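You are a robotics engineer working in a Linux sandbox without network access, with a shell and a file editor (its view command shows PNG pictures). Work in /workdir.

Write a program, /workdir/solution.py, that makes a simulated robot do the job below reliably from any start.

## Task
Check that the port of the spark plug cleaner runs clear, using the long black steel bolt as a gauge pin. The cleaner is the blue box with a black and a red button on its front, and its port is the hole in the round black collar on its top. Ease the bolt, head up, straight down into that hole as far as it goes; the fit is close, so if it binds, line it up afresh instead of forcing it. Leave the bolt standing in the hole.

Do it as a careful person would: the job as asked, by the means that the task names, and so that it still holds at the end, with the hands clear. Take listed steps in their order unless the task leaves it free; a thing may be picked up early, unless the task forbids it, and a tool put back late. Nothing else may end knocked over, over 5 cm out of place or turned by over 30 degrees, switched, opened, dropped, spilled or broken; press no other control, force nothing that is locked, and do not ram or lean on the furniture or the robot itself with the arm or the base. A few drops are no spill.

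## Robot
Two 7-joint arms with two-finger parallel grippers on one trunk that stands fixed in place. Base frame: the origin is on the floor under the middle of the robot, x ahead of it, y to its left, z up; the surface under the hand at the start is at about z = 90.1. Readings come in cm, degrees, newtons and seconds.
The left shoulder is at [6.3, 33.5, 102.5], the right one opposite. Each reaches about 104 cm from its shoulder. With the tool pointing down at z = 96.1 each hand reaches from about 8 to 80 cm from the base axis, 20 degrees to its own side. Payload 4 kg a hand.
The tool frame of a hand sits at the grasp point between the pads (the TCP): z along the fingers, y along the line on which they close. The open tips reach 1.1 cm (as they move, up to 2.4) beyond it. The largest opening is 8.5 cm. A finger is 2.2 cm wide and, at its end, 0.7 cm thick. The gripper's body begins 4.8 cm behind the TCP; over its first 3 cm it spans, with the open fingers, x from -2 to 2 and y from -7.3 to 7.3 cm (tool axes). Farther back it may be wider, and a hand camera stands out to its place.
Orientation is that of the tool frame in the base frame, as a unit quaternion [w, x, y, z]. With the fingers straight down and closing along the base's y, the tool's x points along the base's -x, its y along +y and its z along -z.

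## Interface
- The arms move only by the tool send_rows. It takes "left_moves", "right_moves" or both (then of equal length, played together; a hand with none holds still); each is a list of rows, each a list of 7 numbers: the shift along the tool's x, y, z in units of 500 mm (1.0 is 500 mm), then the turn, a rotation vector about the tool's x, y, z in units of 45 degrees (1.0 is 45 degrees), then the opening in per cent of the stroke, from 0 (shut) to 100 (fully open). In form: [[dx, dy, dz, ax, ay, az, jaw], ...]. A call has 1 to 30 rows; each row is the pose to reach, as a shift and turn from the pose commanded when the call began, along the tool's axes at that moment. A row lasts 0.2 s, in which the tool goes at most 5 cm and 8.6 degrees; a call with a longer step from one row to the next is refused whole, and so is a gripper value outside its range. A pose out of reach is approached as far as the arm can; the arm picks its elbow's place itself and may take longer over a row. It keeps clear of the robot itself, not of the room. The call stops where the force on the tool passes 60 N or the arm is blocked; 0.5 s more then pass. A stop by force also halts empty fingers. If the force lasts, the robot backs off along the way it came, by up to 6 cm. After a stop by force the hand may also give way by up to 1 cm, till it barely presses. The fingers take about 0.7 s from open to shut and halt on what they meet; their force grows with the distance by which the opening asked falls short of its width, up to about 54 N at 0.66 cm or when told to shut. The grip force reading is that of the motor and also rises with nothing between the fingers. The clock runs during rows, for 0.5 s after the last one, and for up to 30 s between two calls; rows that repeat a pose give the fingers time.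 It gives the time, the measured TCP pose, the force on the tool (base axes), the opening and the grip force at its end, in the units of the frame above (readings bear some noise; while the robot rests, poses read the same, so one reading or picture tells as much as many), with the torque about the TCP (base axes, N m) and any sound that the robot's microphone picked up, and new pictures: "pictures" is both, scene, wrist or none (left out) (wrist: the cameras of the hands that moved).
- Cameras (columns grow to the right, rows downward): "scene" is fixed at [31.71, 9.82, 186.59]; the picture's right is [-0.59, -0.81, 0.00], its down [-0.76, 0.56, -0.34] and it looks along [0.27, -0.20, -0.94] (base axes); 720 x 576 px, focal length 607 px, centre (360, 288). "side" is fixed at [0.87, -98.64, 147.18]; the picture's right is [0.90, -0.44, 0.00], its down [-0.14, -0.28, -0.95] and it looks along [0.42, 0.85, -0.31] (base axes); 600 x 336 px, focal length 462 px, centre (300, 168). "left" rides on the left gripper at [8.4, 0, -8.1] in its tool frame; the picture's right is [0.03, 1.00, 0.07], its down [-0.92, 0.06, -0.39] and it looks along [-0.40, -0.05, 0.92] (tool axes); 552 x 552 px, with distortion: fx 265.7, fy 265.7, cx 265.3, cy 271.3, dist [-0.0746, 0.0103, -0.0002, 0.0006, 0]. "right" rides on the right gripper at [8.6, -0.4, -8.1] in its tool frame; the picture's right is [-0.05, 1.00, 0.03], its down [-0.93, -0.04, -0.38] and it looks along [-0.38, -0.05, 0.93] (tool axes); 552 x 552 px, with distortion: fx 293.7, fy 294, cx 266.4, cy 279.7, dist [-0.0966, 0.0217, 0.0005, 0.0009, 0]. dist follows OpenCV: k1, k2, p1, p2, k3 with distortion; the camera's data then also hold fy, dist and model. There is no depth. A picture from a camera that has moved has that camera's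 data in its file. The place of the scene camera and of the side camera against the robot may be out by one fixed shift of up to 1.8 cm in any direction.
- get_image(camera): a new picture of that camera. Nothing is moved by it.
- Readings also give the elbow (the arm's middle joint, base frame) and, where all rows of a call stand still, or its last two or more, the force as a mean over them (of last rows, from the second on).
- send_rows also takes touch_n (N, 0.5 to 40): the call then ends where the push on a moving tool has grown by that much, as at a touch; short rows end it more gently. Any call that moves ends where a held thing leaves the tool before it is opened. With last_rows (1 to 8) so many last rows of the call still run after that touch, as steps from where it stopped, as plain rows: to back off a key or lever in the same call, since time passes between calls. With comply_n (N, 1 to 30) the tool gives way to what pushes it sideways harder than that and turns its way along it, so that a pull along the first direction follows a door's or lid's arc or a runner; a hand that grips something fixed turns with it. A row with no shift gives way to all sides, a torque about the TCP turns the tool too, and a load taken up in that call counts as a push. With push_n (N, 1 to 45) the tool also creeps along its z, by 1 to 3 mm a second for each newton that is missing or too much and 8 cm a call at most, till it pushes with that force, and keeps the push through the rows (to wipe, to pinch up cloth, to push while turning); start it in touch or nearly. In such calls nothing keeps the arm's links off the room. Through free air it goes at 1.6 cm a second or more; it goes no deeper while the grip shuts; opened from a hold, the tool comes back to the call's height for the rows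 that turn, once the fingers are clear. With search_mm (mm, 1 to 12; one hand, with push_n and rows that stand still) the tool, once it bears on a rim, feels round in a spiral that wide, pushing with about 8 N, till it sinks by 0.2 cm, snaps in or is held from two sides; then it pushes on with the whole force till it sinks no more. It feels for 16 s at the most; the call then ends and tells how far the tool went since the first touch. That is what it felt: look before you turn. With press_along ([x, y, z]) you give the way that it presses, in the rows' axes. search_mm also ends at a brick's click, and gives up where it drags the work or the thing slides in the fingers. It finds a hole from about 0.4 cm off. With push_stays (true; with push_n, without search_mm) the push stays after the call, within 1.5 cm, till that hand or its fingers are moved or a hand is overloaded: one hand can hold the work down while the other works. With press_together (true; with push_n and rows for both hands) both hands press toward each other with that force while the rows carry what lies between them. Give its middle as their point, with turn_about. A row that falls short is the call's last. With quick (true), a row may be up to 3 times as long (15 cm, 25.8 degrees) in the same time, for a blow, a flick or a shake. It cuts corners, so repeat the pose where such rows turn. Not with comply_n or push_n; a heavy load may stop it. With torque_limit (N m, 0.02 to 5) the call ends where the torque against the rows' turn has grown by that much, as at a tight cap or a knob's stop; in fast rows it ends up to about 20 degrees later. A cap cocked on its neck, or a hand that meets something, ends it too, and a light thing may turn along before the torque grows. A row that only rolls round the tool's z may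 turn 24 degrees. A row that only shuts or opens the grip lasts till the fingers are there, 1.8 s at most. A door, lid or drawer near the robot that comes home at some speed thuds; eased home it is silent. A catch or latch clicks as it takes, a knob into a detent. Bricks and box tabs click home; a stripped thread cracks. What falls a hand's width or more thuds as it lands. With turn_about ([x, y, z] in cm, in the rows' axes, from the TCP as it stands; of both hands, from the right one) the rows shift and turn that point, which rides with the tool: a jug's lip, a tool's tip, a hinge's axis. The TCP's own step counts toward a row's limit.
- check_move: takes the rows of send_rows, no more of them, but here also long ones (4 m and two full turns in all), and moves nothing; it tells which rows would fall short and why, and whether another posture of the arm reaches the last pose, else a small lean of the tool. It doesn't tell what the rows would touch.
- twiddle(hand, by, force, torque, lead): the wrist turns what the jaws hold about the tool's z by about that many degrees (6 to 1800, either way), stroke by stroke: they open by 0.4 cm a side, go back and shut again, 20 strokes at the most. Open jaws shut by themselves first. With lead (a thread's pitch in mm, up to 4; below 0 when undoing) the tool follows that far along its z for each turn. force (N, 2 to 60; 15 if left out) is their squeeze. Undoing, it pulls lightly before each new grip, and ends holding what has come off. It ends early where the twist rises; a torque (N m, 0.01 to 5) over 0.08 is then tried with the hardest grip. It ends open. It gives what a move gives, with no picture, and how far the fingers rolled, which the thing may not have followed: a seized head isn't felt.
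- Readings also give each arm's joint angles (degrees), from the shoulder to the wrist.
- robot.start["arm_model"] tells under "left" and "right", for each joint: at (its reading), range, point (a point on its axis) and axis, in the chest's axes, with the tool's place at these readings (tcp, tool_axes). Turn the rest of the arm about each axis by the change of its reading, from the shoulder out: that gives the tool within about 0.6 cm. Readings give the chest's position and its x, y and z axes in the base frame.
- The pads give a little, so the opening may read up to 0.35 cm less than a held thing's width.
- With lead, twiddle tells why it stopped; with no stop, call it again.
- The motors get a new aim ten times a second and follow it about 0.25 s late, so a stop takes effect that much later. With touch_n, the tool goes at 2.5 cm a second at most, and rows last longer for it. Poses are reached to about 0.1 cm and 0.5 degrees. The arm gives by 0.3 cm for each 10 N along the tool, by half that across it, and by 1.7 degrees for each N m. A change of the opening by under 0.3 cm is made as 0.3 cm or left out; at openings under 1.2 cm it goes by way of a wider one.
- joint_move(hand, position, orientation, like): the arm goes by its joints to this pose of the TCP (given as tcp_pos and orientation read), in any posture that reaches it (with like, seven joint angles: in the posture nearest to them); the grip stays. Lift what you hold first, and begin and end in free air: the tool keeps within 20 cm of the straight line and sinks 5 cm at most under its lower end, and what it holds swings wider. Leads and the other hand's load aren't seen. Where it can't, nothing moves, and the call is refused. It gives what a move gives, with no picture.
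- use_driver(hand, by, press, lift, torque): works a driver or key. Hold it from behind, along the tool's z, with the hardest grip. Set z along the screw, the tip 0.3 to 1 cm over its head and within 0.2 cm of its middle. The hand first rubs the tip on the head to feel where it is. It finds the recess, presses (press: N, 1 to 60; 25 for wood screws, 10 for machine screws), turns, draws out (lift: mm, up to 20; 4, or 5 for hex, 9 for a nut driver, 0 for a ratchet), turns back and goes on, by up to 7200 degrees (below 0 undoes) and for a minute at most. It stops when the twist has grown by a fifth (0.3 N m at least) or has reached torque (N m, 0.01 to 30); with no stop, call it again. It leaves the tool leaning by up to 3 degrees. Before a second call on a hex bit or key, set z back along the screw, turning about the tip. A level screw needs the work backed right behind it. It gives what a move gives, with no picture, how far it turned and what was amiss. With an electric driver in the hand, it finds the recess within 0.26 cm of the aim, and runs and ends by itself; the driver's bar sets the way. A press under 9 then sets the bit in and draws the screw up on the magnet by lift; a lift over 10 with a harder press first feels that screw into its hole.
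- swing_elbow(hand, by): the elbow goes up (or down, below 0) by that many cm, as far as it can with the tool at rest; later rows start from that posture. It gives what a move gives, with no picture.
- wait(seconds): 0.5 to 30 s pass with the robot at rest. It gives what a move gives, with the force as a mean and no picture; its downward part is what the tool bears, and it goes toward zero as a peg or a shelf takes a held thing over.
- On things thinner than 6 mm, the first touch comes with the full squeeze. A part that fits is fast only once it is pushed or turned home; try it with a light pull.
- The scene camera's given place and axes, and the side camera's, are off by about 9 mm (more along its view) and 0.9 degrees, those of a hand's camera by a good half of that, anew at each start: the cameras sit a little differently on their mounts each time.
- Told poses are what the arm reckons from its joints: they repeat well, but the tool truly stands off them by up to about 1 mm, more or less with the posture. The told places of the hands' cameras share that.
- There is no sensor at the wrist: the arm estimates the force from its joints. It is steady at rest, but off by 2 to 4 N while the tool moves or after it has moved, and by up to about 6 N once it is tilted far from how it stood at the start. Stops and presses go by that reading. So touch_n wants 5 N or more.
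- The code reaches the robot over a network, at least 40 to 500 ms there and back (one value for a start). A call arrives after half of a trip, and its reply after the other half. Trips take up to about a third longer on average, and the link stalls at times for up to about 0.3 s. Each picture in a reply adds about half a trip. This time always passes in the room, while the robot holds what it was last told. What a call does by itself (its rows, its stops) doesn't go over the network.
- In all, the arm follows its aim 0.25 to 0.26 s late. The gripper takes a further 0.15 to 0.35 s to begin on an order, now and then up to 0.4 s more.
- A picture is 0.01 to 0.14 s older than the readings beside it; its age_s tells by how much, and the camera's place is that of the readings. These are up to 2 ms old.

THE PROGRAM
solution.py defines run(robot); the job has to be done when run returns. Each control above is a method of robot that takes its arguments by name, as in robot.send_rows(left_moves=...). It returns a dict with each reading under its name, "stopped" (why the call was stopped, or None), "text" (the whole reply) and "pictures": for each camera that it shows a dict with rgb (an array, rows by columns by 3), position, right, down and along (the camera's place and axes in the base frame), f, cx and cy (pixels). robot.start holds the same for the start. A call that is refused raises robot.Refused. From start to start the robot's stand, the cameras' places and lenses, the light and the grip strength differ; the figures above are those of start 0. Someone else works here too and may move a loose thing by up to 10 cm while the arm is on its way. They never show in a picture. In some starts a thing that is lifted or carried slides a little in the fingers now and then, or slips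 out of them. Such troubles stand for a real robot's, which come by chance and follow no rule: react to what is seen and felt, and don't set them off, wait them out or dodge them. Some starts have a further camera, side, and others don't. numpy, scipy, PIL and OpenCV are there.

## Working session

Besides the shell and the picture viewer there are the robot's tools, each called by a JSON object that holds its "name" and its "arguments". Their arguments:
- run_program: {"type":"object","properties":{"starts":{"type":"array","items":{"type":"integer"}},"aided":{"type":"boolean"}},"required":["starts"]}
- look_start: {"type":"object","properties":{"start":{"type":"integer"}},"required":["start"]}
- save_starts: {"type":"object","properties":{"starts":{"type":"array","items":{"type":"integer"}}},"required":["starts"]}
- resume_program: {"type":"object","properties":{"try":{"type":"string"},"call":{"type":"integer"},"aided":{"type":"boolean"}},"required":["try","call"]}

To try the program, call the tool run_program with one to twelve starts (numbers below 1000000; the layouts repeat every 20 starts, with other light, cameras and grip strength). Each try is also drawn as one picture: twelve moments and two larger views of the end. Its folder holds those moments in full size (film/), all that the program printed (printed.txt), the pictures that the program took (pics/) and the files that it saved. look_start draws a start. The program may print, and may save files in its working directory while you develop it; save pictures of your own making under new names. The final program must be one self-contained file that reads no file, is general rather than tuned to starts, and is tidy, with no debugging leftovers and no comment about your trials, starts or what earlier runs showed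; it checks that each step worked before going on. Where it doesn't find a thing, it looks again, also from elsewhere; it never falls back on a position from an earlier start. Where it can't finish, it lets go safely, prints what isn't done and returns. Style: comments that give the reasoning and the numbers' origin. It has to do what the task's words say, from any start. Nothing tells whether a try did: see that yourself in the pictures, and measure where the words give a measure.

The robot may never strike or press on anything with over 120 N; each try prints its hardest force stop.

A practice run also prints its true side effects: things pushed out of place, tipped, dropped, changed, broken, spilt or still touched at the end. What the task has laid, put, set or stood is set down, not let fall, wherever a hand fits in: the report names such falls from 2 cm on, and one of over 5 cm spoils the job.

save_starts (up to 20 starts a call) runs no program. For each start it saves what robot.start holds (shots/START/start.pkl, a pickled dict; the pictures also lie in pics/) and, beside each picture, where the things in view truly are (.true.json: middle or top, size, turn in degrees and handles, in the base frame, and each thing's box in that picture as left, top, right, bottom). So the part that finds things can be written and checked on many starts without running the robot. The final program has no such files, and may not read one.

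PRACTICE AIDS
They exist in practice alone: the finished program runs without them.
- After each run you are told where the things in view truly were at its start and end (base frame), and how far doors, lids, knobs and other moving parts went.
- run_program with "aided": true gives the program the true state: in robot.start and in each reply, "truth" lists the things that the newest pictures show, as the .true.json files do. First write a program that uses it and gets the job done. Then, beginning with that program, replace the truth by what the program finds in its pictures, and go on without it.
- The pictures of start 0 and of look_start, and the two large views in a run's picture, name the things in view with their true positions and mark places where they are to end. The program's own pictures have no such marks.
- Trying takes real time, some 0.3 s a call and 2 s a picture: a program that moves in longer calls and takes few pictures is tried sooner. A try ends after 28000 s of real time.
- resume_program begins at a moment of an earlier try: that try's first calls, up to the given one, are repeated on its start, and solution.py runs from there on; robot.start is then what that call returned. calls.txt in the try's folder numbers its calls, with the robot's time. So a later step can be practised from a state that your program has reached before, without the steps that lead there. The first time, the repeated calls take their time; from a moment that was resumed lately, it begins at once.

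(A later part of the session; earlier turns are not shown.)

```bash
cd /workdir && cat > util.py <<'E'
import pickle,json,cv2,numpy as np
def load(s):
    d=pickle.load(open(f'shots/{s}/start.pkl','rb'))
    T={}
    for c in d['pictures']:
        t=json.load(open(f'shots/{s}/pics/000_{c}.true.json'))
        for x in t['things']: T[x['name']]=x
    return d,T
def proj(p,X):
    X=np.atleast_2d(X)-np.array(p['position'])
    x=X@np.array(p['right']);y=X@np.array(p['down']);z=X@np.array(p['along'])
    x=x/z;y=y/z
    if 'dist' in p:
        k1,k2,p1,p2,k3=p['dist'];r2=x*x+y*y;g=1+k1*r2+k2*r2**2+k3*r2**3
        x,y=x*g+2*p1*x*y+p2*(r2+2*x*x),y*g+p1*(r2+2*y*y)+2*p2*x*y
    return np.c_[p['f']*x+p['cx'],p.get('fy',p['f'])*y+p['cy']]
E
python3 -c "
from util import *
ims=[]
for s in range(20):
    d,T=load(s)
    p=d['pictures']['side']
    print(s,p['position'],p['along'],p['f'],p['rgb'].shape, d['pictures']['scene']['f'],d['pictures']['scene']['rgb'].shape,[(d['pictures'][c]['f'],d['pictures'][c]['rgb'].shape, np.round(d['pictures'][c]['position']-np.array(d[c+'_tcp_pos']),2)) for c in ['left','right']])
    u,v=proj(p,np.array(T['plug port']['top'])+[0,0,8])[0]
    im=cv2.getRectSubPix(p['rgb'][:,:,::-1].copy(),(140,160),(float(u),float(v)))
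    im=cv2.resize(im,None,fx=2.5,fy=2.5,interpolation=cv2.INTER_CUBIC)
    cv2.putText(im,str(s),(10,40),0,1.2,(0,255,0),2)
    ims.append(im)
cv2.imwrite('pics/sides.png',np.vstack([np.hstack(ims[i*4:i*4+4]) for i in range(3)]))
"
```

```text
0 [  0.87 -98.64 147.18] [ 0.4171  0.8545 -0.3096] 461.6 (336, 600, 3) 607.0 (576, 720, 3) [(265.7, (552, 552, 3), array([-8.43,  0.  ,  8.08])), (293.7, (552, 552, 3), array([-8.5 , -0.47,  8.05]))]
1 [ 77.31 -71.85 127.79] [-0.2646  0.9463 -0.1858] 461.6 (336, 600, 3) 791.3 (576, 720, 3) [(249.5, (552, 552, 3), array([-7.7 ,  0.45,  7.97])), (240.9, (552, 552, 3), array([-7.76, -0.32,  7.86]))]
2 [ 55.03 -67.64 137.43] [-0.017   0.9394 -0.3424] 461.6 (336, 600, 3) 657.3 (576, 720, 3) [(246.7, (552, 552, 3), array([-7.85, -0.14,  8.09])), (251.2, (552, 552, 3), array([-8.16, -0.53,  8.11]))]
3 [105.55 -53.3  128.28] [-0.6371  0.7467 -0.1912] 461.6 (336, 600, 3) 713.4 (576, 720, 3) [(290.6, (552, 552, 3), array([-8.41, -0.02,  8.06])), (238.9, (552, 552, 3), array([-7.73, -0.36,  7.84]))]
4 [  9.88 -55.54 132.01] [ 0.5747  0.767  -0.2854] 461.6 (336, 600, 3) 791.3 (576, 720, 3) [(232.5, (552, 552, 3), array([-8.08,  0.45,  7.42])), (248.9, (552, 552, 3), array([-8.25, -0.18,  7.48]))]
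5 [113.82 -49.81 134.75] [-0.6684  0.6704 -0.3222] 461.6 (336, 600, 3) 678.2 (576, 720, 3) [(256.6, (552, 552, 3), array([-7.88, -0.13,  7.87])), (294.3, (552, 552, 3), array([-8.12, -0.32,  7.73]))]
6 [ 61.79 -77.   139.36] [-0.0418  0.9419 -0.3333] 461.6 (336, 600, 3) 791.3 (576, 720, 3) [(284.9, (552, 552, 3), array([-7.87,  0.17,  7.93])), (232.2, (552, 552, 3), array([-8.1 , -0.24,  8.06]))]
7 [ 11.5  -63.28 128.54] [ 0.4902  0.8379 -0.2401] 461.6 (336, 600, 3) 641.7 (576, 720, 3) [(287.5, (552, 552, 3), array([-7.86, -0.01,  7.9 ])), (320.4, (552, 552, 3), array([-8.21, -0.24,  7.99]))]
8 [  9.2   64.91 126.66] [ 0.5529 -0.8083 -0.2025] 461.6 (336, 600, 3) 643.2 (576, 720, 3) [(261.3, (552, 552, 3), array([-7.9 , -0.37,  7.87])), (292.2, (552, 552, 3), array([-7.62,  0.15,  7.99]))]
9 [ 52.8  -84.58 133.19] [ 0.0188  0.9642 -0.2646] 461.6 (336, 600, 3) 572.1 (576, 720, 3) [(254.8, (552, 552, 3), array([-8.62,  0.21,  7.92])), (249.2, (552, 552, 3), array([-7.86,  0.  ,  7.6 ]))]
10 [106.98 -52.95 124.08] [-0.6302  0.7659 -0.1274] 461.6 (336, 600, 3) 747.3 (576, 720, 3) [(240.0, (552, 552, 3), array([-8.42, -0.29,  7.79])), (255.8, (552, 552, 3), array([-8.2 , -0.33,  7.51]))]
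11 [ 92.3  -69.02 136.54] [-0.4592  0.8306 -0.3151] 461.6 (336, 600, 3) 507.8 (576, 720, 3) [(248.7, (552, 552, 3), array([-8.01,  0.37,  7.99])), (247.7, (552, 552, 3), array([-8.22, -0.35,  7.61]))]
12 [ 66.22 -65.82 125.83] [-0.1907  0.9636 -0.1874] 461.6 (336, 600, 3) 661.4 (576, 720, 3) [(280.2, (552, 552, 3), array([-7.96, -0.08,  8.1 ])), (296.1, (552, 552, 3), array([-8.14,  0.22,  8.08]))]
13 [ -1.12 -88.41 155.48] [ 0.493   0.7789 -0.3876] 461.6 (336, 600, 3) 624.1 (576, 720, 3) [(359.5, (552, 552, 3), array([-8.39,  0.08,  7.52])), (280.4, (552, 552, 3), array([-7.78, -0.26,  7.6 ]))]
14 [ 76.57 -78.6  133.32] [-0.2253  0.9379 -0.2638] 461.6 (336, 600, 3) 665.3 (576, 720, 3) [(279.8, (552, 552, 3), array([-8.26,  0.41,  8.02])), (263.7, (552, 552, 3), array([-7.9 , -0.68,  7.76]))]
15 [ 58.48 -74.55 131.26] [-0.0193  0.9696 -0.2438] 461.6 (336, 600, 3) 672.7 (576, 720, 3) [(238.7, (552, 552, 3), array([-8.25,  0.57,  7.72])), (246.4, (552, 552, 3), array([-7.64,  0.49,  7.94]))]
16 [110.37 -56.91 123.71] [-0.7257  0.6737 -0.1399] 461.6 (336, 600, 3) 512.2 (576, 720, 3) [(231.3, (552, 552, 3), array([-8.57,  0.07,  7.84])), (253.6, (552, 552, 3), array([-7.83, -0.67,  7.87]))]
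17 [ 51.57 -71.66 141.31] [-0.0071  0.9381 -0.3464] 461.6 (336, 600, 3) 636.0 (576, 720, 3) [(276.0, (552, 552, 3), array([-7.73,  0.57,  7.7 ])), (271.2, (552, 552, 3), array([-7.62, -0.47,  7.43]))]
18 [ 63.4  -78.81 125.77] [-0.0881  0.9794 -0.1816] 461.6 (336, 600, 3) 655.9 (576, 720, 3) [(259.2, (552, 552, 3), array([-7.88, -0.04,  7.38])), (272.1, (552, 552, 3), array([-8.03,  0.25,  7.7 ]))]
19 [ 82.68 -74.84 138.43] [-0.3215  0.8804 -0.3487] 461.6 (336, 600, 3) 721.4 (576, 720, 3) [(268.6, (552, 552, 3), array([-8.42, -0.2 ,  7.66])), (243.0, (552, 552, 3), array([-7.99,  0.6 ,  7.85]))]
```

View /workdir/pics/sides.png

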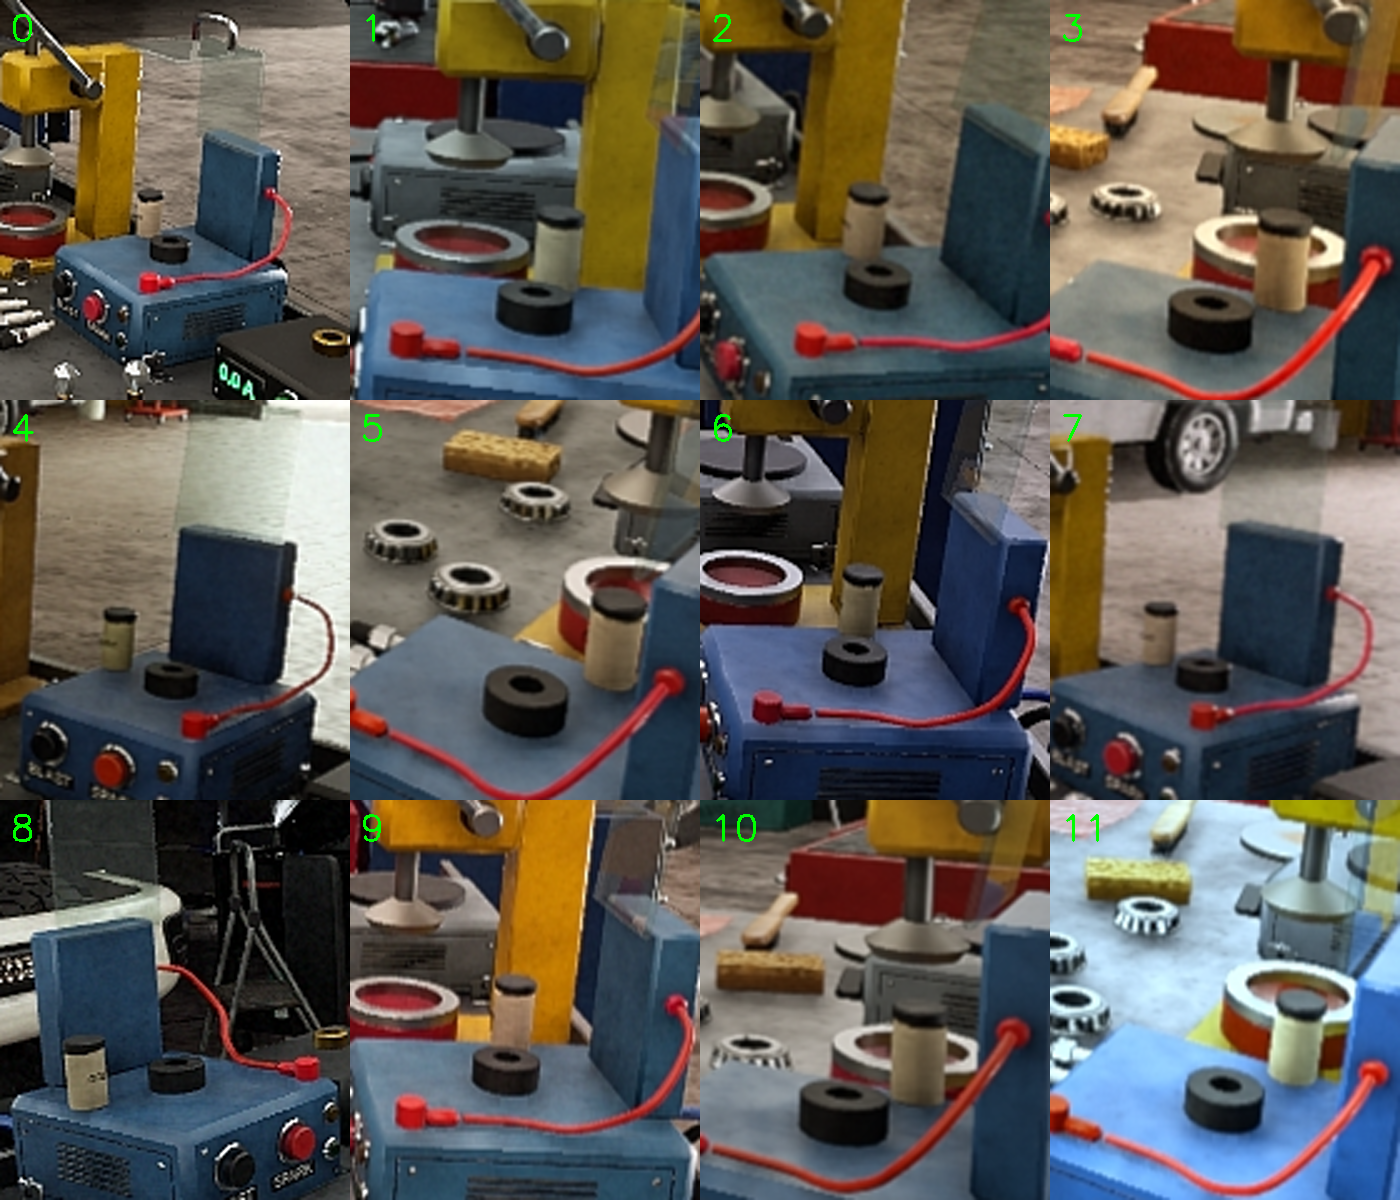

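```bash
cd /workdir && cat > base.py <<'E'
import numpy as np, cv2, pickle
from scipy.spatial.transform import Rotation as Rot

def pose_of(reply, hand):
    w, x, y, z = reply[hand + "_orientation"]
    return np.array(reply[hand + "_tcp_pos"], float), Rot.from_quat([x, y, z, w]).as_matrix()

def axes(heading, dip, roll=0.0):
    """tool z toward heading, dipped below level; camera (tool x) on top"""
    h, d = np.radians([heading, dip])
    f = np.array([np.cos(h), np.sin(h), 0.0]); up = np.array([0, 0, 1.0])
    z = f * np.cos(d) - up * np.sin(d)
    x = f * np.sin(d) + up * np.cos(d)
    return np.column_stack([x, np.cross(z, x), z]) @ Rot.from_euler('z', roll, degrees=True).as_matrix()

class Rig:
    def __init__(s, robot):
        s.robot = robot; s.last = robot.start; s.jaw = {'left': 100, 'right': 100}; s.log = []
    def pose(s, hand): return pose_of(s.last, hand)
    def move(s, hand, p=None, R=None, jaw=None, step=4.0, turn=8.0, pictures=None, **kw):
        p0, R0 = s.pose(hand)
        p = p0 if p is None else np.array(p, float); R = R0 if R is None else R
        if jaw is not None: s.jaw[hand] = jaw
        while True:
            p0, R0 = s.pose(hand)
            d = R0.T @ (p - p0); r = Rot.from_matrix(R0.T @ R).as_rotvec(degrees=True)
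            n = max(1, int(np.ceil(max(np.linalg.norm(d) / step, np.linalg.norm(r) / turn))))
            rows = [[*(d * k / n / 50), *(r * k / n / 45), s.jaw[hand]] for k in range(1, min(n, 30) + 1)]
            rows = [[float(v) for v in row] for row in rows]
            a = dict(kw)
            if pictures and n <= 30: a['pictures'] = pictures
            s.last = s.robot.send_rows(**{hand + '_moves': rows}, **a)
            if n <= 30 or s.last['stopped']: break
        p1, R1 = s.pose(hand)
        print(hand, 't', s.last['t'], 'at', p1, 'err', np.round(p1 - p, 2), np.round(Rot.from_matrix(R1 @ R.T).as_rotvec(degrees=True), 2), 'F', s.last[hand + '_ft_force'], 'w', s.last[hand + '_grip_width'], 'q', s.last[hand + '_joint angles'], s.last['stopped'])
        return s.last
    def shot(s, cam, tag):
        r = s.robot.get_image(camera=cam)
        s.log.append((tag, cam, r['pictures'][cam], {k: v for k, v in s.last.items() if k != 'pictures'}, r.get('truth')))
        return r
    def save(s): pickle.dump(s.log, open('log.pkl', 'wb'))
E
cat base.py > solution.py; cat >> solution.py <<'E'

def run(robot):
    g = Rig(robot)
    T = {t['name']: t for t in robot.start['truth']} if isinstance(robot.start['truth'], list) else print(robot.start['truth'])
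    port = np.array(T['plug port']['top']); bolt = np.array(T['long M14 bolt']['centre'])
    try:
        g.move('right', [38, -35, 120])
        for yaw in (-90, 90):
            print(yaw, robot.check_move(left_moves=[[0,0,0,0,0,yaw/45,100],[0,0,0,0,0,2*yaw/45,100]])['text'])
            print(yaw, robot.check_move(right_moves=[[0,0,0,0,0,yaw/45,100],[0,0,0,0,0,2*yaw/45,100]])['text'])
        g.move('left', [42, 8, 118], axes(-90, 90))
        g.move('left', bolt + [0, 0, 16], axes(0, 90))
        r = g.shot('left', 'bolt16'); print(r.keys(), r['text'])
        g.move('left', bolt + [0, 0, 8], axes(0, 90)); g.shot('left', 'bolt8')
        g.move('left', bolt + [4, 0, 8], axes(0, 115)); g.shot('left', 'bolt8t')
        g.shot('side', 'side0')
        g.move('left', bolt + [5, 0, 25], axes(0, 70))
        g.move('left', port + [-15, 0, 18], axes(0, 40)); g.shot('left', 'p1')
        g.move('left', port + [-6, 0, 15], axes(0, 40)); g.shot('left', 'p2')
        g.move('left', port + [-4, 0, 13], axes(0, 25)); g.shot('left', 'p3')
        g.move('right', [45, -35, 120], axes(90, 90))
        g.move('right', port + [-15, -28, 18], axes(60, 30)); g.shot('right', 'r1')
        g.move('right', port + [-6, -16, 10], axes(65, 20)); g.shot('right', 'r2')
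        g.shot('side', 'side1'); g.shot('scene', 'scene1')
    finally:
        g.save()
E
```

```text
(no output)
```

{"name": "run_program", "arguments": {"starts": [0], "aided": true}}

```text
start 0: the program ran to its end; ended at 33 s after 27 calls; force stops 0; side effects: none; picture: runs/002_start0/film.png
truly, at the start (base frame, cm): long M14 bolt middle [43.8, -4.2, 91.0], turned -93.0 degrees; plug port top [80.8, -4.0, 99.1], turned -93.0 degrees; 68 mm wheel bearing middle [56.3, 17.5, 91.2], turned -109.0 degrees; 68 mm wheel bearing middle [54.9, 30.9, 91.2], turned -116.0 degrees; tail lamp bulb middle [60.5, -14.3, 92.6], turned -48.0 degrees; spark plug middle [65.3, 12.5, 91.0], turned -97.0 degrees; bearing packer feed lever middle [75.2, 17.1, 122.2], turned to -0.0 degrees (shut 0.0, open 70.0); spark plug middle [65.6, 8.1, 91.0], turned -94.0 degrees; spark plug middle [65.4, 4.6, 91.0], turned -94.0 degrees; spark plug middle [65.3, 0.4, 91.0], turned -75.0 degrees; tail lamp bulb middle [63.9, -26.7, 92.6], turned -119.0 degrees; radiator cap middle [56.3, -37.2, 90.8], turned -138.0 degrees; blast button middle [70.1, 1.0, 95.6], slid to -0.0 (shut 0.0, open 0.4); tail lamp bulb middle [67.2, -16.7, 92.6], turned -102.0 degrees
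truly, at the end (base frame, cm): long M14 bolt middle [43.8, -4.2, 91.0], turned -93.0 degrees; plug port top [80.8, -4.0, 99.1], turned -93.0 degrees; plug shield middle [84.4, -4.1, 119.8], turned to 89.5 degrees (shut 0.0, open 100.0); spark lead's boot middle [74.0, -10.5, 99.9], turned -3.0 degrees; spark lead middle [84.1, -12.5, 102.3]; bulb test button middle [73.7, -29.8, 94.5], slid to -0.0 (shut 0.0, open 0.4); spark button middle [69.8, -5.4, 95.6], slid to -0.0 (shut 0.0, open 0.4); bulb tester middle [81.8, -26.0, 94.3], turned -93.0 degrees; tail lamp bulb middle [67.2, -16.7, 92.6], turned -102.0 degrees; blast button middle [70.1, 1.0, 95.6], slid to -0.0 (shut 0.0, open 0.4); tail lamp bulb middle [63.9, -26.7, 92.6], turned -119.0 degrees; bearing packer feed lever middle [75.2, 17.1, 122.2], turned to -0.0 degrees (shut 0.0, open 70.0); spark plug middle [65.3, 0.4, 91.0], turned -75.0 degrees; spark plug middle [65.4, 4.6, 91.0], turned -94.0 degrees; spark plug middle [65.6, 8.1, 91.0], turned -94.0 degrees; bearing packer quill middle [79.0, 23.2, 107.4], slid to -0.0 (shut 0.0, open 7.5)
truly, parts that move: bearing packer feed lever turns from 0 (shut) to 70 (open) degrees: -0 at the start, -0 to -0 on the way, -0 at the end; blast button slides from 0 (shut) to 4 (open) mm: -0 at the start, -0 to -0 on the way, -0 at the end; vent button slides from 0 (shut) to 4 (open) mm: -0 at the start, -0 to -0 on the way, -0 at the end; cap tester pump turns from 0 (shut) to 32 (open) degrees: -0 at the start, -0 to -0 on the way, -0 at the end; spark button slides from 0 (shut) to 4 (open) mm: -0 at the start, -0 to -0 on the way, -0 at the end; plug shield turns from 0 (shut) to 100 (open) degrees: 89.5 at the start, 89.5 to 89.5 on the way, 89.5 at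 the end; bearing packer quill slides from 0 (shut) to 75 (open) mm: -0 at the start, -0 to -0 on the way, -0 at the end; bulb test button slides from 0 (shut) to 4 (open) mm: -0 at the start, -0 to -0 on the way, -0 at the end
right t 5.4 at [ 37.98 -34.93 119.99] err [-0.02  0.07 -0.01] [0. 0. 0.] F [0.2, 0.0, 1.3] w 8.51 q [-66.9, 23.0, -98.4, 75.0, 23.8, 107.1, 155.2] None
-90 every row is in reach
-90 right hand would fall short: row 1, 2 (row 1: joint 6, 7 at its end (1 is at the shoulder); short by 0.1 cm and 49.0 degrees; another posture of the arm reaches the last pose)
90 left hand would fall short: row 1, 2 (row 1: joint 6, 7 at its end (1 is at the shoulder); short by 0.2 cm and 10.0 degrees; another posture of the arm reaches the last pose)
90 every row is in reach
left t 9.3 at [ 42.02   7.94 118.04] err [ 0.02 -0.06  0.04] [0.08 0.08 0.16] F [0.1, 0.9, -0.8] w 8.51 q [38.0, 18.2, 5.3, 59.8, -1.6, 102.2, 56.6] None
left t 12.5 at [ 43.76  -4.15 106.94] err [-0.04  0.05 -0.06] [-0.11 -0.34 -0.  ] F [0.3, 1.1, 1.4] w 8.51 q [55.4, 31.0, 21.2, 61.5, -10.7, 88.9, -36.9] None
dict_keys(['stopped', 'text', 'taken', 'truth', 'pictures']) taken
left t 13.9 at [43.8  -4.28 99.03] err [ 0.   -0.08  0.03] [ 0.11  0.23 -0.23] F [1.1, 0.2, 1.8] w 8.51 q [56.5, 33.4, 21.6, 72.4, -12.0, 76.6, -35.1] None
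left t 15.8 at [47.77 -4.11 99.08] err [-0.03  0.09  0.08] [-0.02 -0.29 -0.11] F [-0.6, -0.3, 0.9] w 8.51 q [37.9, 55.5, 14.9, 33.3, -25.3, 113.3, -32.7] None
left t 18.3 at [ 48.94  -4.17 115.97] err [ 0.14  0.03 -0.03] [-0.02  0.3   0.11] F [-0.7, 0.3, -0.5] w 8.51 q [62.1, 26.4, 25.7, 56.3, 1.5, 84.4, -40.4] None
left t 20.1 at [ 65.79  -3.97 117.03] err [-0.01  0.03 -0.07] [-0.05 -0.05  0.1 ] F [-1.3, -0.4, 0.3] w 8.51 q [65.0, 31.0, 35.9, 66.4, 16.2, 47.9, -46.5] None
left t 21.7 at [ 74.86  -4.01 114.12] err [ 0.06 -0.01  0.02] [ 0.01 -0.05  0.26] F [-0.6, -0.3, -0.5] w 8.51 q [52.0, 41.3, 30.5, 52.3, 9.8, 48.2, -39.8] None
left t 23.3 at [ 76.74  -4.03 112.11] err [-0.06 -0.03  0.01] [ 0.03  0.16 -0.25] F [-1.7, -0.3, 0.8] w 8.51 q [62.6, 43.8, 44.5, 70.1, 23.4, 22.5, -59.8] None
right t 27.5 at [ 45.03 -35.1  119.94] err [ 0.03 -0.1  -0.06] [-0.24 -0.08 -0.08] F [-1.2, -0.3, 0.0] w 8.51 q [-40.7, 19.4, -59.9, 63.8, 17.6, 105.4, 76.9] None
right t 30.0 at [ 65.8  -31.97 117.09] err [ 0.    0.03 -0.01] [0.15 0.02 0.23] F [-0.7, 0.0, -0.4] w 8.51 q [-56.8, 44.6, -67.1, 70.9, -15.8, 60.7, 73.1] None
right t 32.0 at [ 74.9  -19.98 109.13] err [0.1  0.02 0.03] [ 0.22  0.01 -0.31] F [-0.1, -0.3, 0.5] w 8.51 q [-40.2, 60.8, -66.8, 68.6, -16.0, 45.1, 81.6] None
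```

```bash
cd /workdir && ls runs/002_start0 runs/002_start0/pics && python3 -c "
from util import *
L=pickle.load(open('runs/002_start0/log.pkl','rb'))
ims=[l[2]['rgb'][:,:,::-1] for l in L if l[0] in ('bolt16','bolt8','p1','p2','p3','r2')]
cv2.imwrite('pics/a.png',np.vstack([np.hstack(ims[:3]),np.hstack(ims[3:])]))
for l in L:
    if l[0] in('r1','r2'):
        for t in l[4]:
            if 'shield' in t['name'] or 'lead' in t['name'] or 'port' in t['name'] or 'clean' in t['name']: print(t)
"
```

```text
runs/002_start0:
calls.txt
film
film.png
log.pkl
pics
printed.txt
solution.py

runs/002_start0/pics:
000_left.json
000_left.png
000_right.json
000_right.png
000_scene.json
000_scene.png
000_side.json
000_side.png
010_left.json
010_left.png
012_left.json
012_left.png
014_left.json
014_left.png
015_side.json
015_side.png
019_left.json
019_left.png
021_left.json
021_left.png
024_left.json
024_left.png
028_right.json
028_right.png
030_right.json
030_right.png
031_side.json
031_side.png
032_scene.json
032_scene.png
{'name': 'plug port', 'top': [80.8, -4.0, 99.1], 'size': [1.9, 1.9], 'yaw': -93.0}
{'name': 'plug shield', 'centre': [84.4, -4.1, 119.8], 'handles': [[84.3, -4.1, 125.5]], 'moves': 'turns', 'axis': [0.05, 1.0, 0.0], 'pivot': [87.4, -4.3, 111.1], 'now': 89.5, 'shut_open': [0.0, 100.0]}
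{'name': "spark lead's boot", 'centre': [74.0, -10.5, 99.9], 'size': [4.0, 1.9, 1.6], 'yaw': -3.0, 'tilt': 0, 'foot_top_z': [99.1, 100.7]}
{'name': 'spark lead', 'centre': [84.1, -12.5, 102.3], 'corners': [[88.0, -13.8, 105.5], [89.0, -10.3, 107.1], [76.3, -10.6, 99.6], [76.3, -10.6, 99.6]], 'top_z': 107.1}
{'name': 'plug port', 'top': [80.8, -4.0, 99.1], 'size': [1.9, 1.9], 'yaw': -93.0}
{'name': 'plug shield', 'centre': [84.4, -4.1, 119.8], 'handles': [[84.3, -4.1, 125.5]], 'moves': 'turns', 'axis': [0.05, 1.0, 0.0], 'pivot': [87.4, -4.3, 111.1], 'now': 89.5, 'shut_open': [0.0, 100.0]}
{'name': "spark lead's boot", 'centre': [74.0, -10.5, 99.9], 'size': [4.0, 1.9, 1.6], 'yaw': -3.0, 'tilt': 0, 'foot_top_z': [99.1, 100.7]}
{'name': 'spark lead', 'centre': [84.1, -12.5, 102.3], 'corners': [[88.0, -13.8, 105.5], [89.0, -10.3, 107.1], [76.3, -10.6, 99.6], [76.3, -10.6, 99.6]], 'top_z': 107.1}
```

View /workdir/pics/a.png

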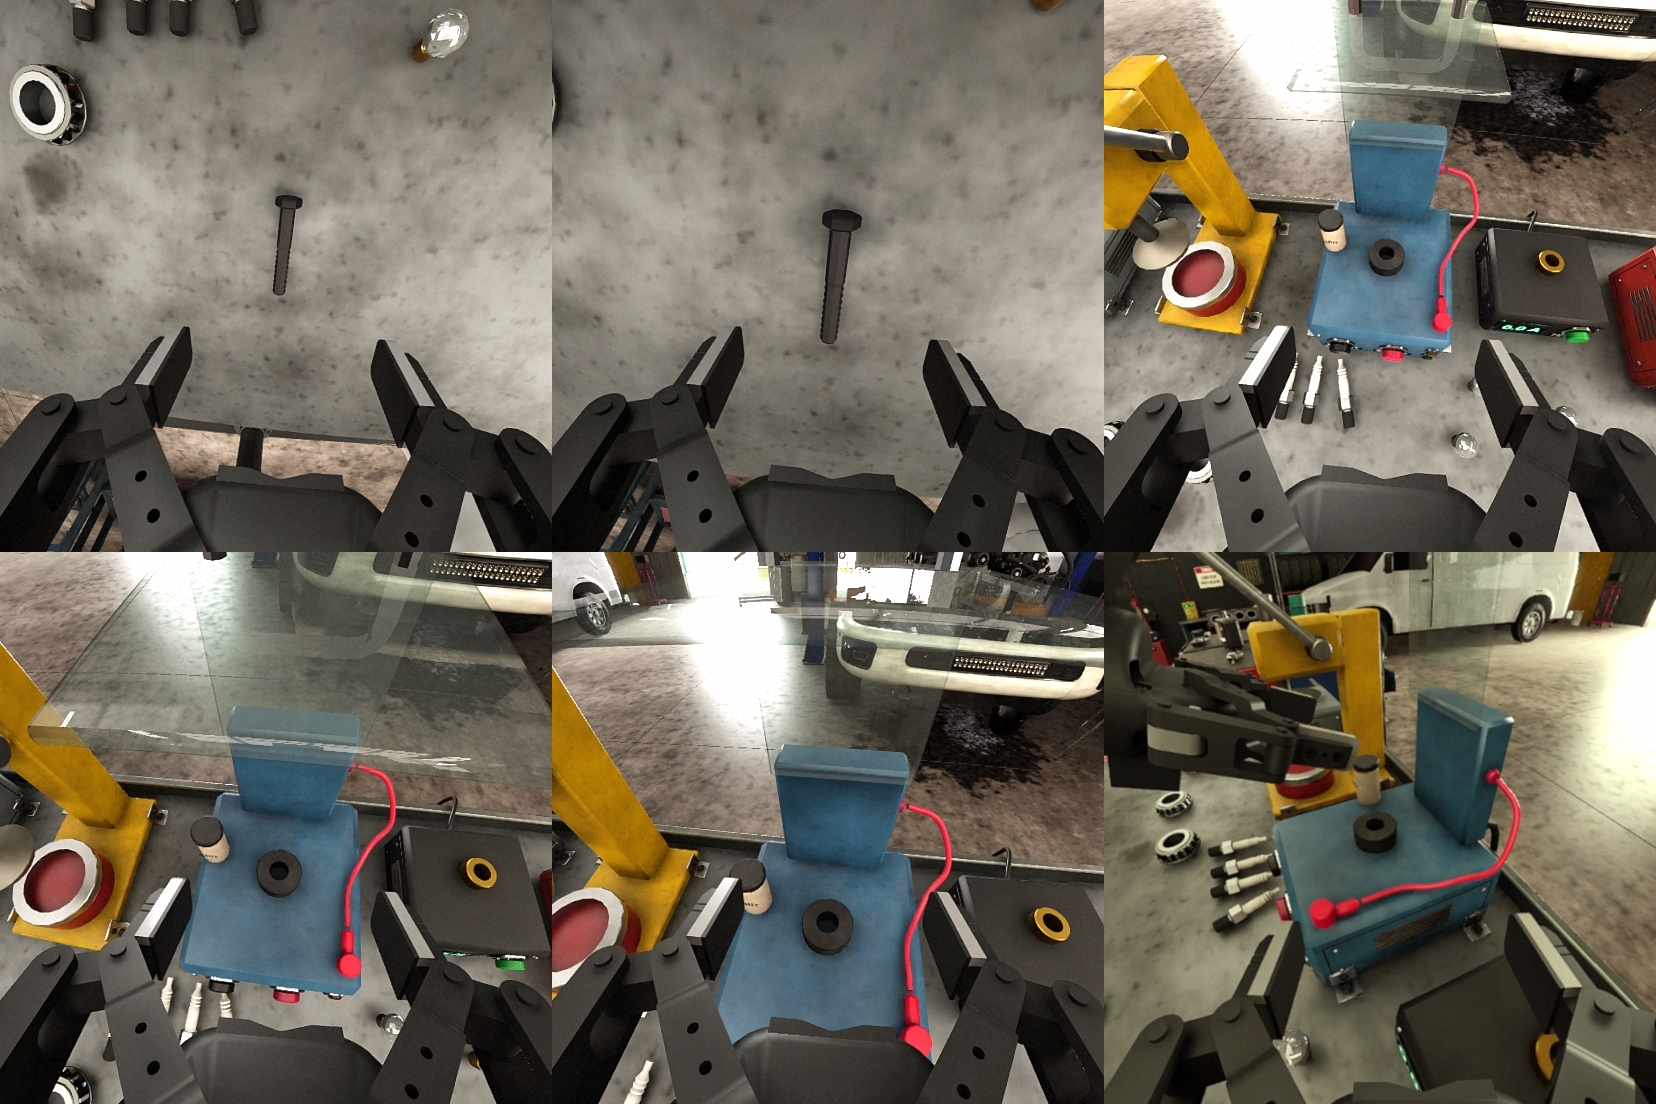

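View /workdir/runs/002_start0/film.png

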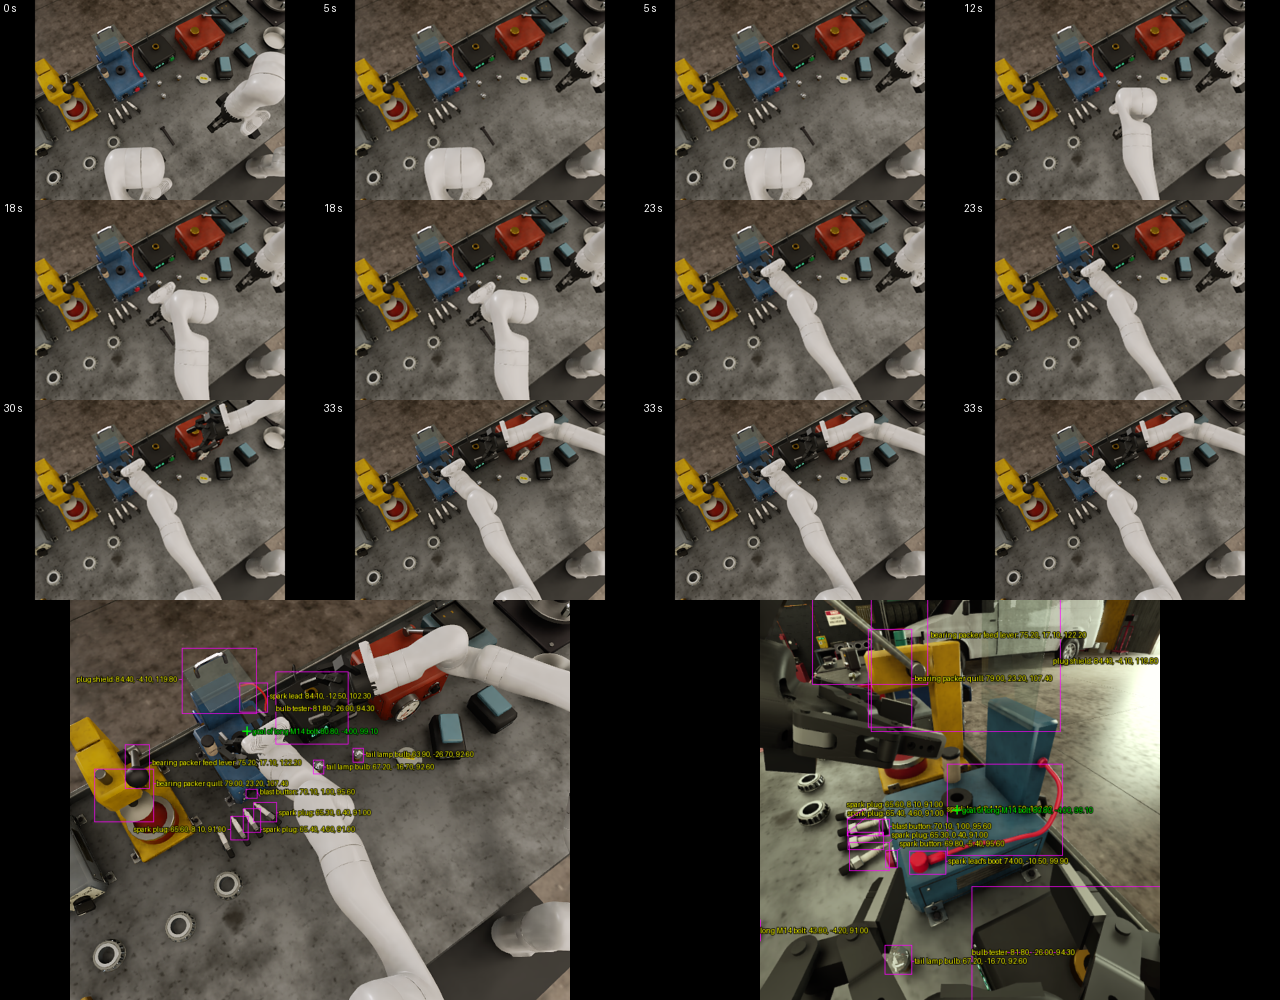

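```bash
cd /workdir && cat >> util.py <<'E'
def ray(p,uv):
    uv=np.array(uv,float).reshape(-1,1,2)
    K=np.array([[p['f'],0,p['cx']],[0,p.get('fy',p['f']),p['cy']],[0,0,1]])
    n=cv2.undistortPoints(uv,K,np.array(p.get('dist',np.zeros(5)),float)).reshape(-1,2)
    d=n[:,:1]*np.array(p['right'])+n[:,1:]*np.array(p['down'])+np.array(p['along'])
    return d/np.linalg.norm(d,axis=1,keepdims=True)
def tri(obs):
    A=np.zeros((3,3));b=np.zeros(3)
    for p,uv in obs:
        d=ray(p,uv)[0];M=np.eye(3)-np.outer(d,d);A+=M;b+=M@np.array(p['position'])
    return np.linalg.solve(A,b)
def crop(p,uv,w,z,gamma=1.0):
    im=cv2.getRectSubPix(p['rgb'][:,:,::-1].copy(),(w,w) if np.isscalar(w) else w,(float(round(uv[0])),float(round(uv[1]))))
    im=(255*(im/255.)**gamma).astype(np.uint8)
    return cv2.resize(im,None,fx=z,fy=z,interpolation=cv2.INTER_CUBIC)
E
python3 -c "
from util import *
L={l[0]:l[2] for l in pickle.load(open('runs/002_start0/log.pkl','rb'))}
for k in ('p1','p2','p3','r2'): print(k,L[k]['position'])
print('shield corner',tri([(L['p1'],(184,86)),(L['p2'],(28,171))]))
print('hole',tri([(L['p1'],(283,255)),(L['p2'],(279,319)),(L['p3'],(275,367)),(L['r2'],(271,272))]))
ims=[crop(L[k],proj(L[k],[80.8,-4,100.5])[0],81,5,0.6) for k in ('p1','p2','p3','r1','r2')]
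ims.append(crop(L['bolt8'],(285,275),161,405/161,0.6))
a=np.vstack([np.hstack(ims[:3]),np.hstack(ims[3:])])
s=cv2.resize(L['side1']['rgb'][:,:,::-1],(1215,680))
cv2.imwrite('pics/a.png',np.vstack([a,s]))
"
```

```text
p1 [ 64.97  -3.97 128.71]
p2 [ 74.01  -3.99 125.73]
p3 [ 73.    -4.   123.25]
r2 [ 72.46 -24.06 119.83]
shield corner [ 77.47488239   0.91322612 122.34878329]
hole [ 81.18937973  -4.15955146 101.45932165]
```

View /workdir/pics/a.png

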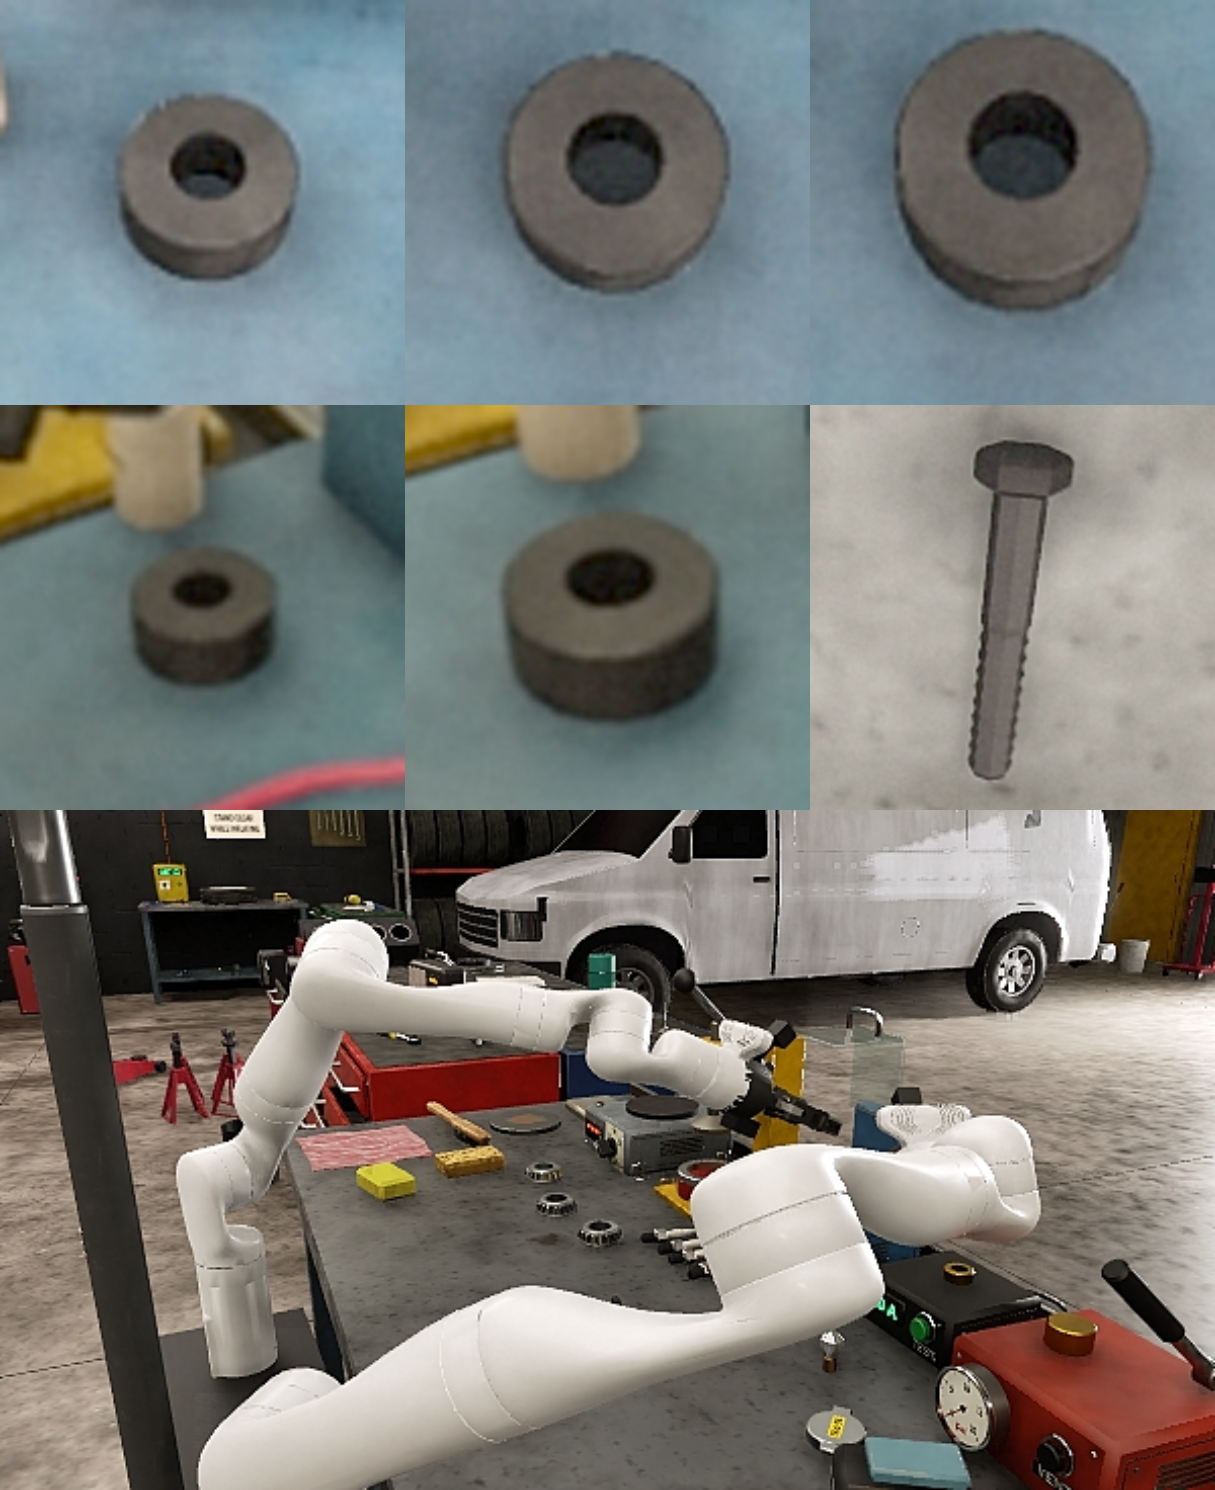

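```bash
cd /workdir && cat base.py > solution.py; cat >> solution.py <<'E'

def tb(r):
    for t in r['truth']:
        if 'bolt' in t['name']: return {k: t[k] for k in ('centre','yaw','tilt','foot_top_z')}

def run(robot):
    g = Rig(robot)
    T = {t['name']: t for t in robot.start['truth']}
    port = np.array(T['plug port']['top']); bolt = np.array(T['long M14 bolt']['centre']); hd = T['long M14 bolt']['yaw'] + 90
    ph = T['plug port']['yaw'] + 90
    table = port[2] - 9
    u = np.array([np.cos(np.radians(hd)), np.sin(np.radians(hd)), 0])
    Z = np.array([0, 0, 1.])
    try:
        g.move('right', [45, -35, 118], axes(90, 90))
        g.move('left', [42, 8, 118], axes(-90, 90))
        g.move('left', bolt + [0, 0, 16], axes(hd, 90), jaw=45)
        R = axes(hd, 98)
        gp = bolt + u * 2.2
        p = gp - 1.55 * R[:, 2]
        g.move('left', p + 2 * Z, R); print(tb(g.shot('left', 'pre')))
        r = g.move('left', p - 1.5 * Z, R, step=0.2, touch_n=6); print(r['text'], 'table', table)
        p1 = g.pose('left')[0]
        g.move('left', [p[0], p[1], p1[2] + 0.5], R)
        r = g.move('left', jaw=0); print(r['text'])
        print(tb(g.shot('left', 'held')))
        g.move('left', p + 6 * Z, R); print(tb(g.shot('left', 'lift')))
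        c = np.array([55, gp[1], table + 16])
        g.move('left', c, axes(0, 10)); print(tb(g.shot('left', 'up')))
        g.move('right', c + [-4, -20, 0], axes(90, 15)); print(tb(g.shot('right', 'h1')))
        g.move('right', c + [4, -17, 3], axes(90, 25)); print(tb(g.shot('right', 'h2')))
        g.move('right', c + [-6, -17, 3], axes(80, 25)); print(tb(g.shot('right', 'h3')))
        g.shot('side', 'side0')
    finally:
        g.save()
E
```

```text
(no output)
```

{"name": "run_program", "arguments": {"starts": [2], "aided": true}}

```text
start 2: the program ran to its end; ended at 29 s after 20 calls; force stops 0; side effects: long bolt is still touched; picture: runs/003_start2/film.png
truly, at the start (base frame, cm): long M14 bolt middle [47.6, 0.4, 89.9], turned -84.0 degrees; plug port top [84.2, 6.1, 98.0], turned -84.0 degrees; 68 mm wheel bearing middle [57.1, 22.0, 90.1], turned 1.0 degrees; 68 mm wheel bearing middle [58.6, 35.1, 90.1], turned -34.0 degrees; bearing packer feed lever middle [75.6, 26.1, 121.1], turned to -0.0 degrees (shut 0.0, open 70.0); spark plug middle [67.1, 19.8, 89.9], turned -77.0 degrees; spark plug middle [68.6, 15.8, 89.9], turned -85.0 degrees; spark plug middle [67.8, 12.3, 89.9], turned -85.0 degrees; spark plug middle [67.7, 8.9, 89.9], turned -74.0 degrees; tail lamp bulb middle [62.9, -5.3, 91.5], turned -90.0 degrees; blast button middle [72.9, 9.4, 94.5], slid to -0.0 (shut 0.0, open 0.4); bearing packer quill middle [78.5, 32.6, 106.3], slid to -0.0 (shut 0.0, open 7.5); tail lamp bulb middle [67.6, -10.5, 91.5], turned -122.0 degrees; spark button middle [73.6, 3.0, 94.5], slid to -0.0 (shut 0.0, open 0.4); shop sponge middle [28.2, 53.7, 90.8]; 68 mm wheel bearing middle [58.3, 51.8, 90.1], turned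 -96.0 degrees
truly, at the end (base frame, cm): long M14 bolt middle [57.0, 0.7, 102.4], turned -89.0 degrees; plug port top [84.2, 6.1, 98.0], turned -84.0 degrees; tail lamp bulb middle [62.9, -5.3, 91.5], turned -90.0 degrees; spark plug middle [67.7, 8.9, 89.9], turned -74.0 degrees; tail lamp bulb middle [67.6, -10.5, 91.5], turned -122.0 degrees; spark button middle [73.6, 3.0, 94.5], slid to -0.0 (shut 0.0, open 0.4); blast button middle [72.9, 9.4, 94.5], slid to -0.0 (shut 0.0, open 0.4); spark plug middle [67.8, 12.3, 89.9], turned -85.0 degrees; tail lamp bulb middle [72.6, -7.9, 91.5], turned -83.0 degrees; spark lead's boot middle [78.5, -1.5, 98.8], turned 6.0 degrees; spark plug middle [68.6, 15.8, 89.9], turned -85.0 degrees; 68 mm wheel bearing middle [57.1, 22.0, 90.1], turned 1.0 degrees; spark plug middle [67.1, 19.8, 89.9], turned -77.0 degrees; radiator cap middle [64.6, -33.2, 89.7], turned -106.0 degrees; spark lead middle [88.7, -1.9, 101.2]; bulb test button middle [81.0, -20.6, 93.4], slid to -0.0 (shut 0.0, open 0.4)
truly, parts that move: bearing packer feed lever turns from 0 (shut) to 70 (open) degrees: -0 at the start, -0 to -0 on the way, -0 at the end; blast button slides from 0 (shut) to 4 (open) mm: -0 at the start, -0 to -0 on the way, -0 at the end; bearing packer quill slides from 0 (shut) to 75 (open) mm: -0 at the start, -0 to -0 on the way, -0 at the end; spark button slides from 0 (shut) to 4 (open) mm: -0 at the start, -0 to -0 on the way, -0 at the end; cap tester pump turns from 0 (shut) to 32 (open) degrees: -0 at the start, -0 to -0 on the way, -0 at the end; bulb test button slides from 0 (shut) to 4 (open) mm: -0 at the start, -0 to -0 on the way, -0 at the end
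long as the tool got table 89.0
left t 15.5 at [50.    0.6  92.01] err [-0.   -0.05  0.  ] [-0.28  0.25 -0.  ] F [-0.8, 0.5, -0.7] w 3.84 q [26.8, 43.4, -12.9, 67.2, 3.2, 76.2, -43.6] None
left t 17.2 at [49.99  0.6  92.01] err [-0.01  0.    0.  ] [0. 0. 0.] F [-0.6, 0.5, -0.7] w 1.39 q [26.8, 43.4, -12.9, 67.2, 3.2, 76.2, -43.6] None
t: 17.2
left_tcp_pos: [49.99, 0.6, 92.01]
left_orientation: [0.006, 0.996, 0.052, -0.072]
left_ft_force: [-0.6, 0.5, -0.7]
left_mean force: [-0.75, 0.54, -0.58]
left_wrist_torque: [-0.11, -0.27, 0.09]
left_grip_width: 1.39
left_gripper_force: 87.6
left_joint angles: [26.8, 43.4, -12.9, 67.2, 3.2, 76.2, -43.6]
left_elbow: [32.01, 20.52, 133.12]
right_tcp_pos: [44.96, -35.03, 118.01]
right_orientation: [0.0, 0.706, 0.708, 0.0]
right_ft_force: [0.8, 0.0, -0.1]
right_mean force: [0.8, -0.07, -0.15]
right_wrist_torque: [0.02, 0.22, 0.07]
right_grip_width: 8.52
right_gripper_force: 0.1
right_joint angles: [7.4, 10.8, 14.0, 70.0, -2.7, 99.5, 96.0]
right_elbow: [14.01, -32.49, 143.78]
left joints allow a turn about the tool's z of: [250.0, -160.0]
chest position: [-0.0, -0.01, 102.47]
chest axes: [[1.0, 0.0, 0.0], [0.0, 1.0, 0.0], [0.0, 0.0, 1.0]]
{'centre': [47.6, 0.4, 89.9], 'yaw': -84.0, 'tilt': 92, 'foot_top_z': [88.6, 91.2]}
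left t 18.6 at [49.99  0.67 97.49] err [-0.01  0.02  0.06] [ 0.3  -0.06 -0.04] F [1.0, 0.5, -1.1] w 1.39 q [27.5, 41.0, -12.6, 61.3, 3.0, 84.3, -44.0] None
{'centre': [47.7, 0.5, 95.3], 'yaw': -84.0, 'tilt': 93, 'foot_top_z': [94.0, 96.6]}
left t 22.2 at [ 55.06   0.6  104.96] err [ 0.06 -0.03 -0.04] [0.09 0.14 0.07] F [0.9, 4.8, 3.3] w 1.39 q [73.9, 33.0, 19.0, 119.8, 111.2, 57.8, -157.6] None
{'centre': [57.0, 0.6, 102.4], 'yaw': -90.0, 'tilt': 179, 'foot_top_z': [97.5, 107.4]}
right t 25.2 at [ 51.04 -19.44 104.96] err [ 0.04 -0.07 -0.04] [ 0.12 -0.05  0.06] F [0.7, -2.9, 2.6] w 8.52 q [-16.8, 38.2, 5.0, 97.8, -66.9, 95.1, 140.3] None
{'centre': [57.0, 0.6, 102.4], 'yaw': -90.0, 'tilt': 179, 'foot_top_z': [97.5, 107.4]}
right t 26.8 at [ 59.01 -16.22 108.03] err [0.01 0.15 0.03] [-0.11  0.16 -0.09] F [0.5, -2.2, 2.0] w 8.52 q [-8.9, 38.4, 5.7, 78.8, -65.0, 91.1, 120.4] None
{'centre': [57.1, 0.7, 102.4], 'yaw': -89.0, 'tilt': 179, 'foot_top_z': [97.5, 107.4]}
right t 28.4 at [ 48.98 -16.5  107.95] err [-0.02 -0.13 -0.05] [-0.01 -0.24 -0.35] F [-0.6, -3.9, 0.8] w 8.52 q [-11.6, 21.7, 6.5, 109.1, -68.3, 80.5, 131.0] None
{'centre': [57.0, 0.6, 102.4], 'yaw': -89.0, 'tilt': 179, 'foot_top_z': [97.4, 107.4]}
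```

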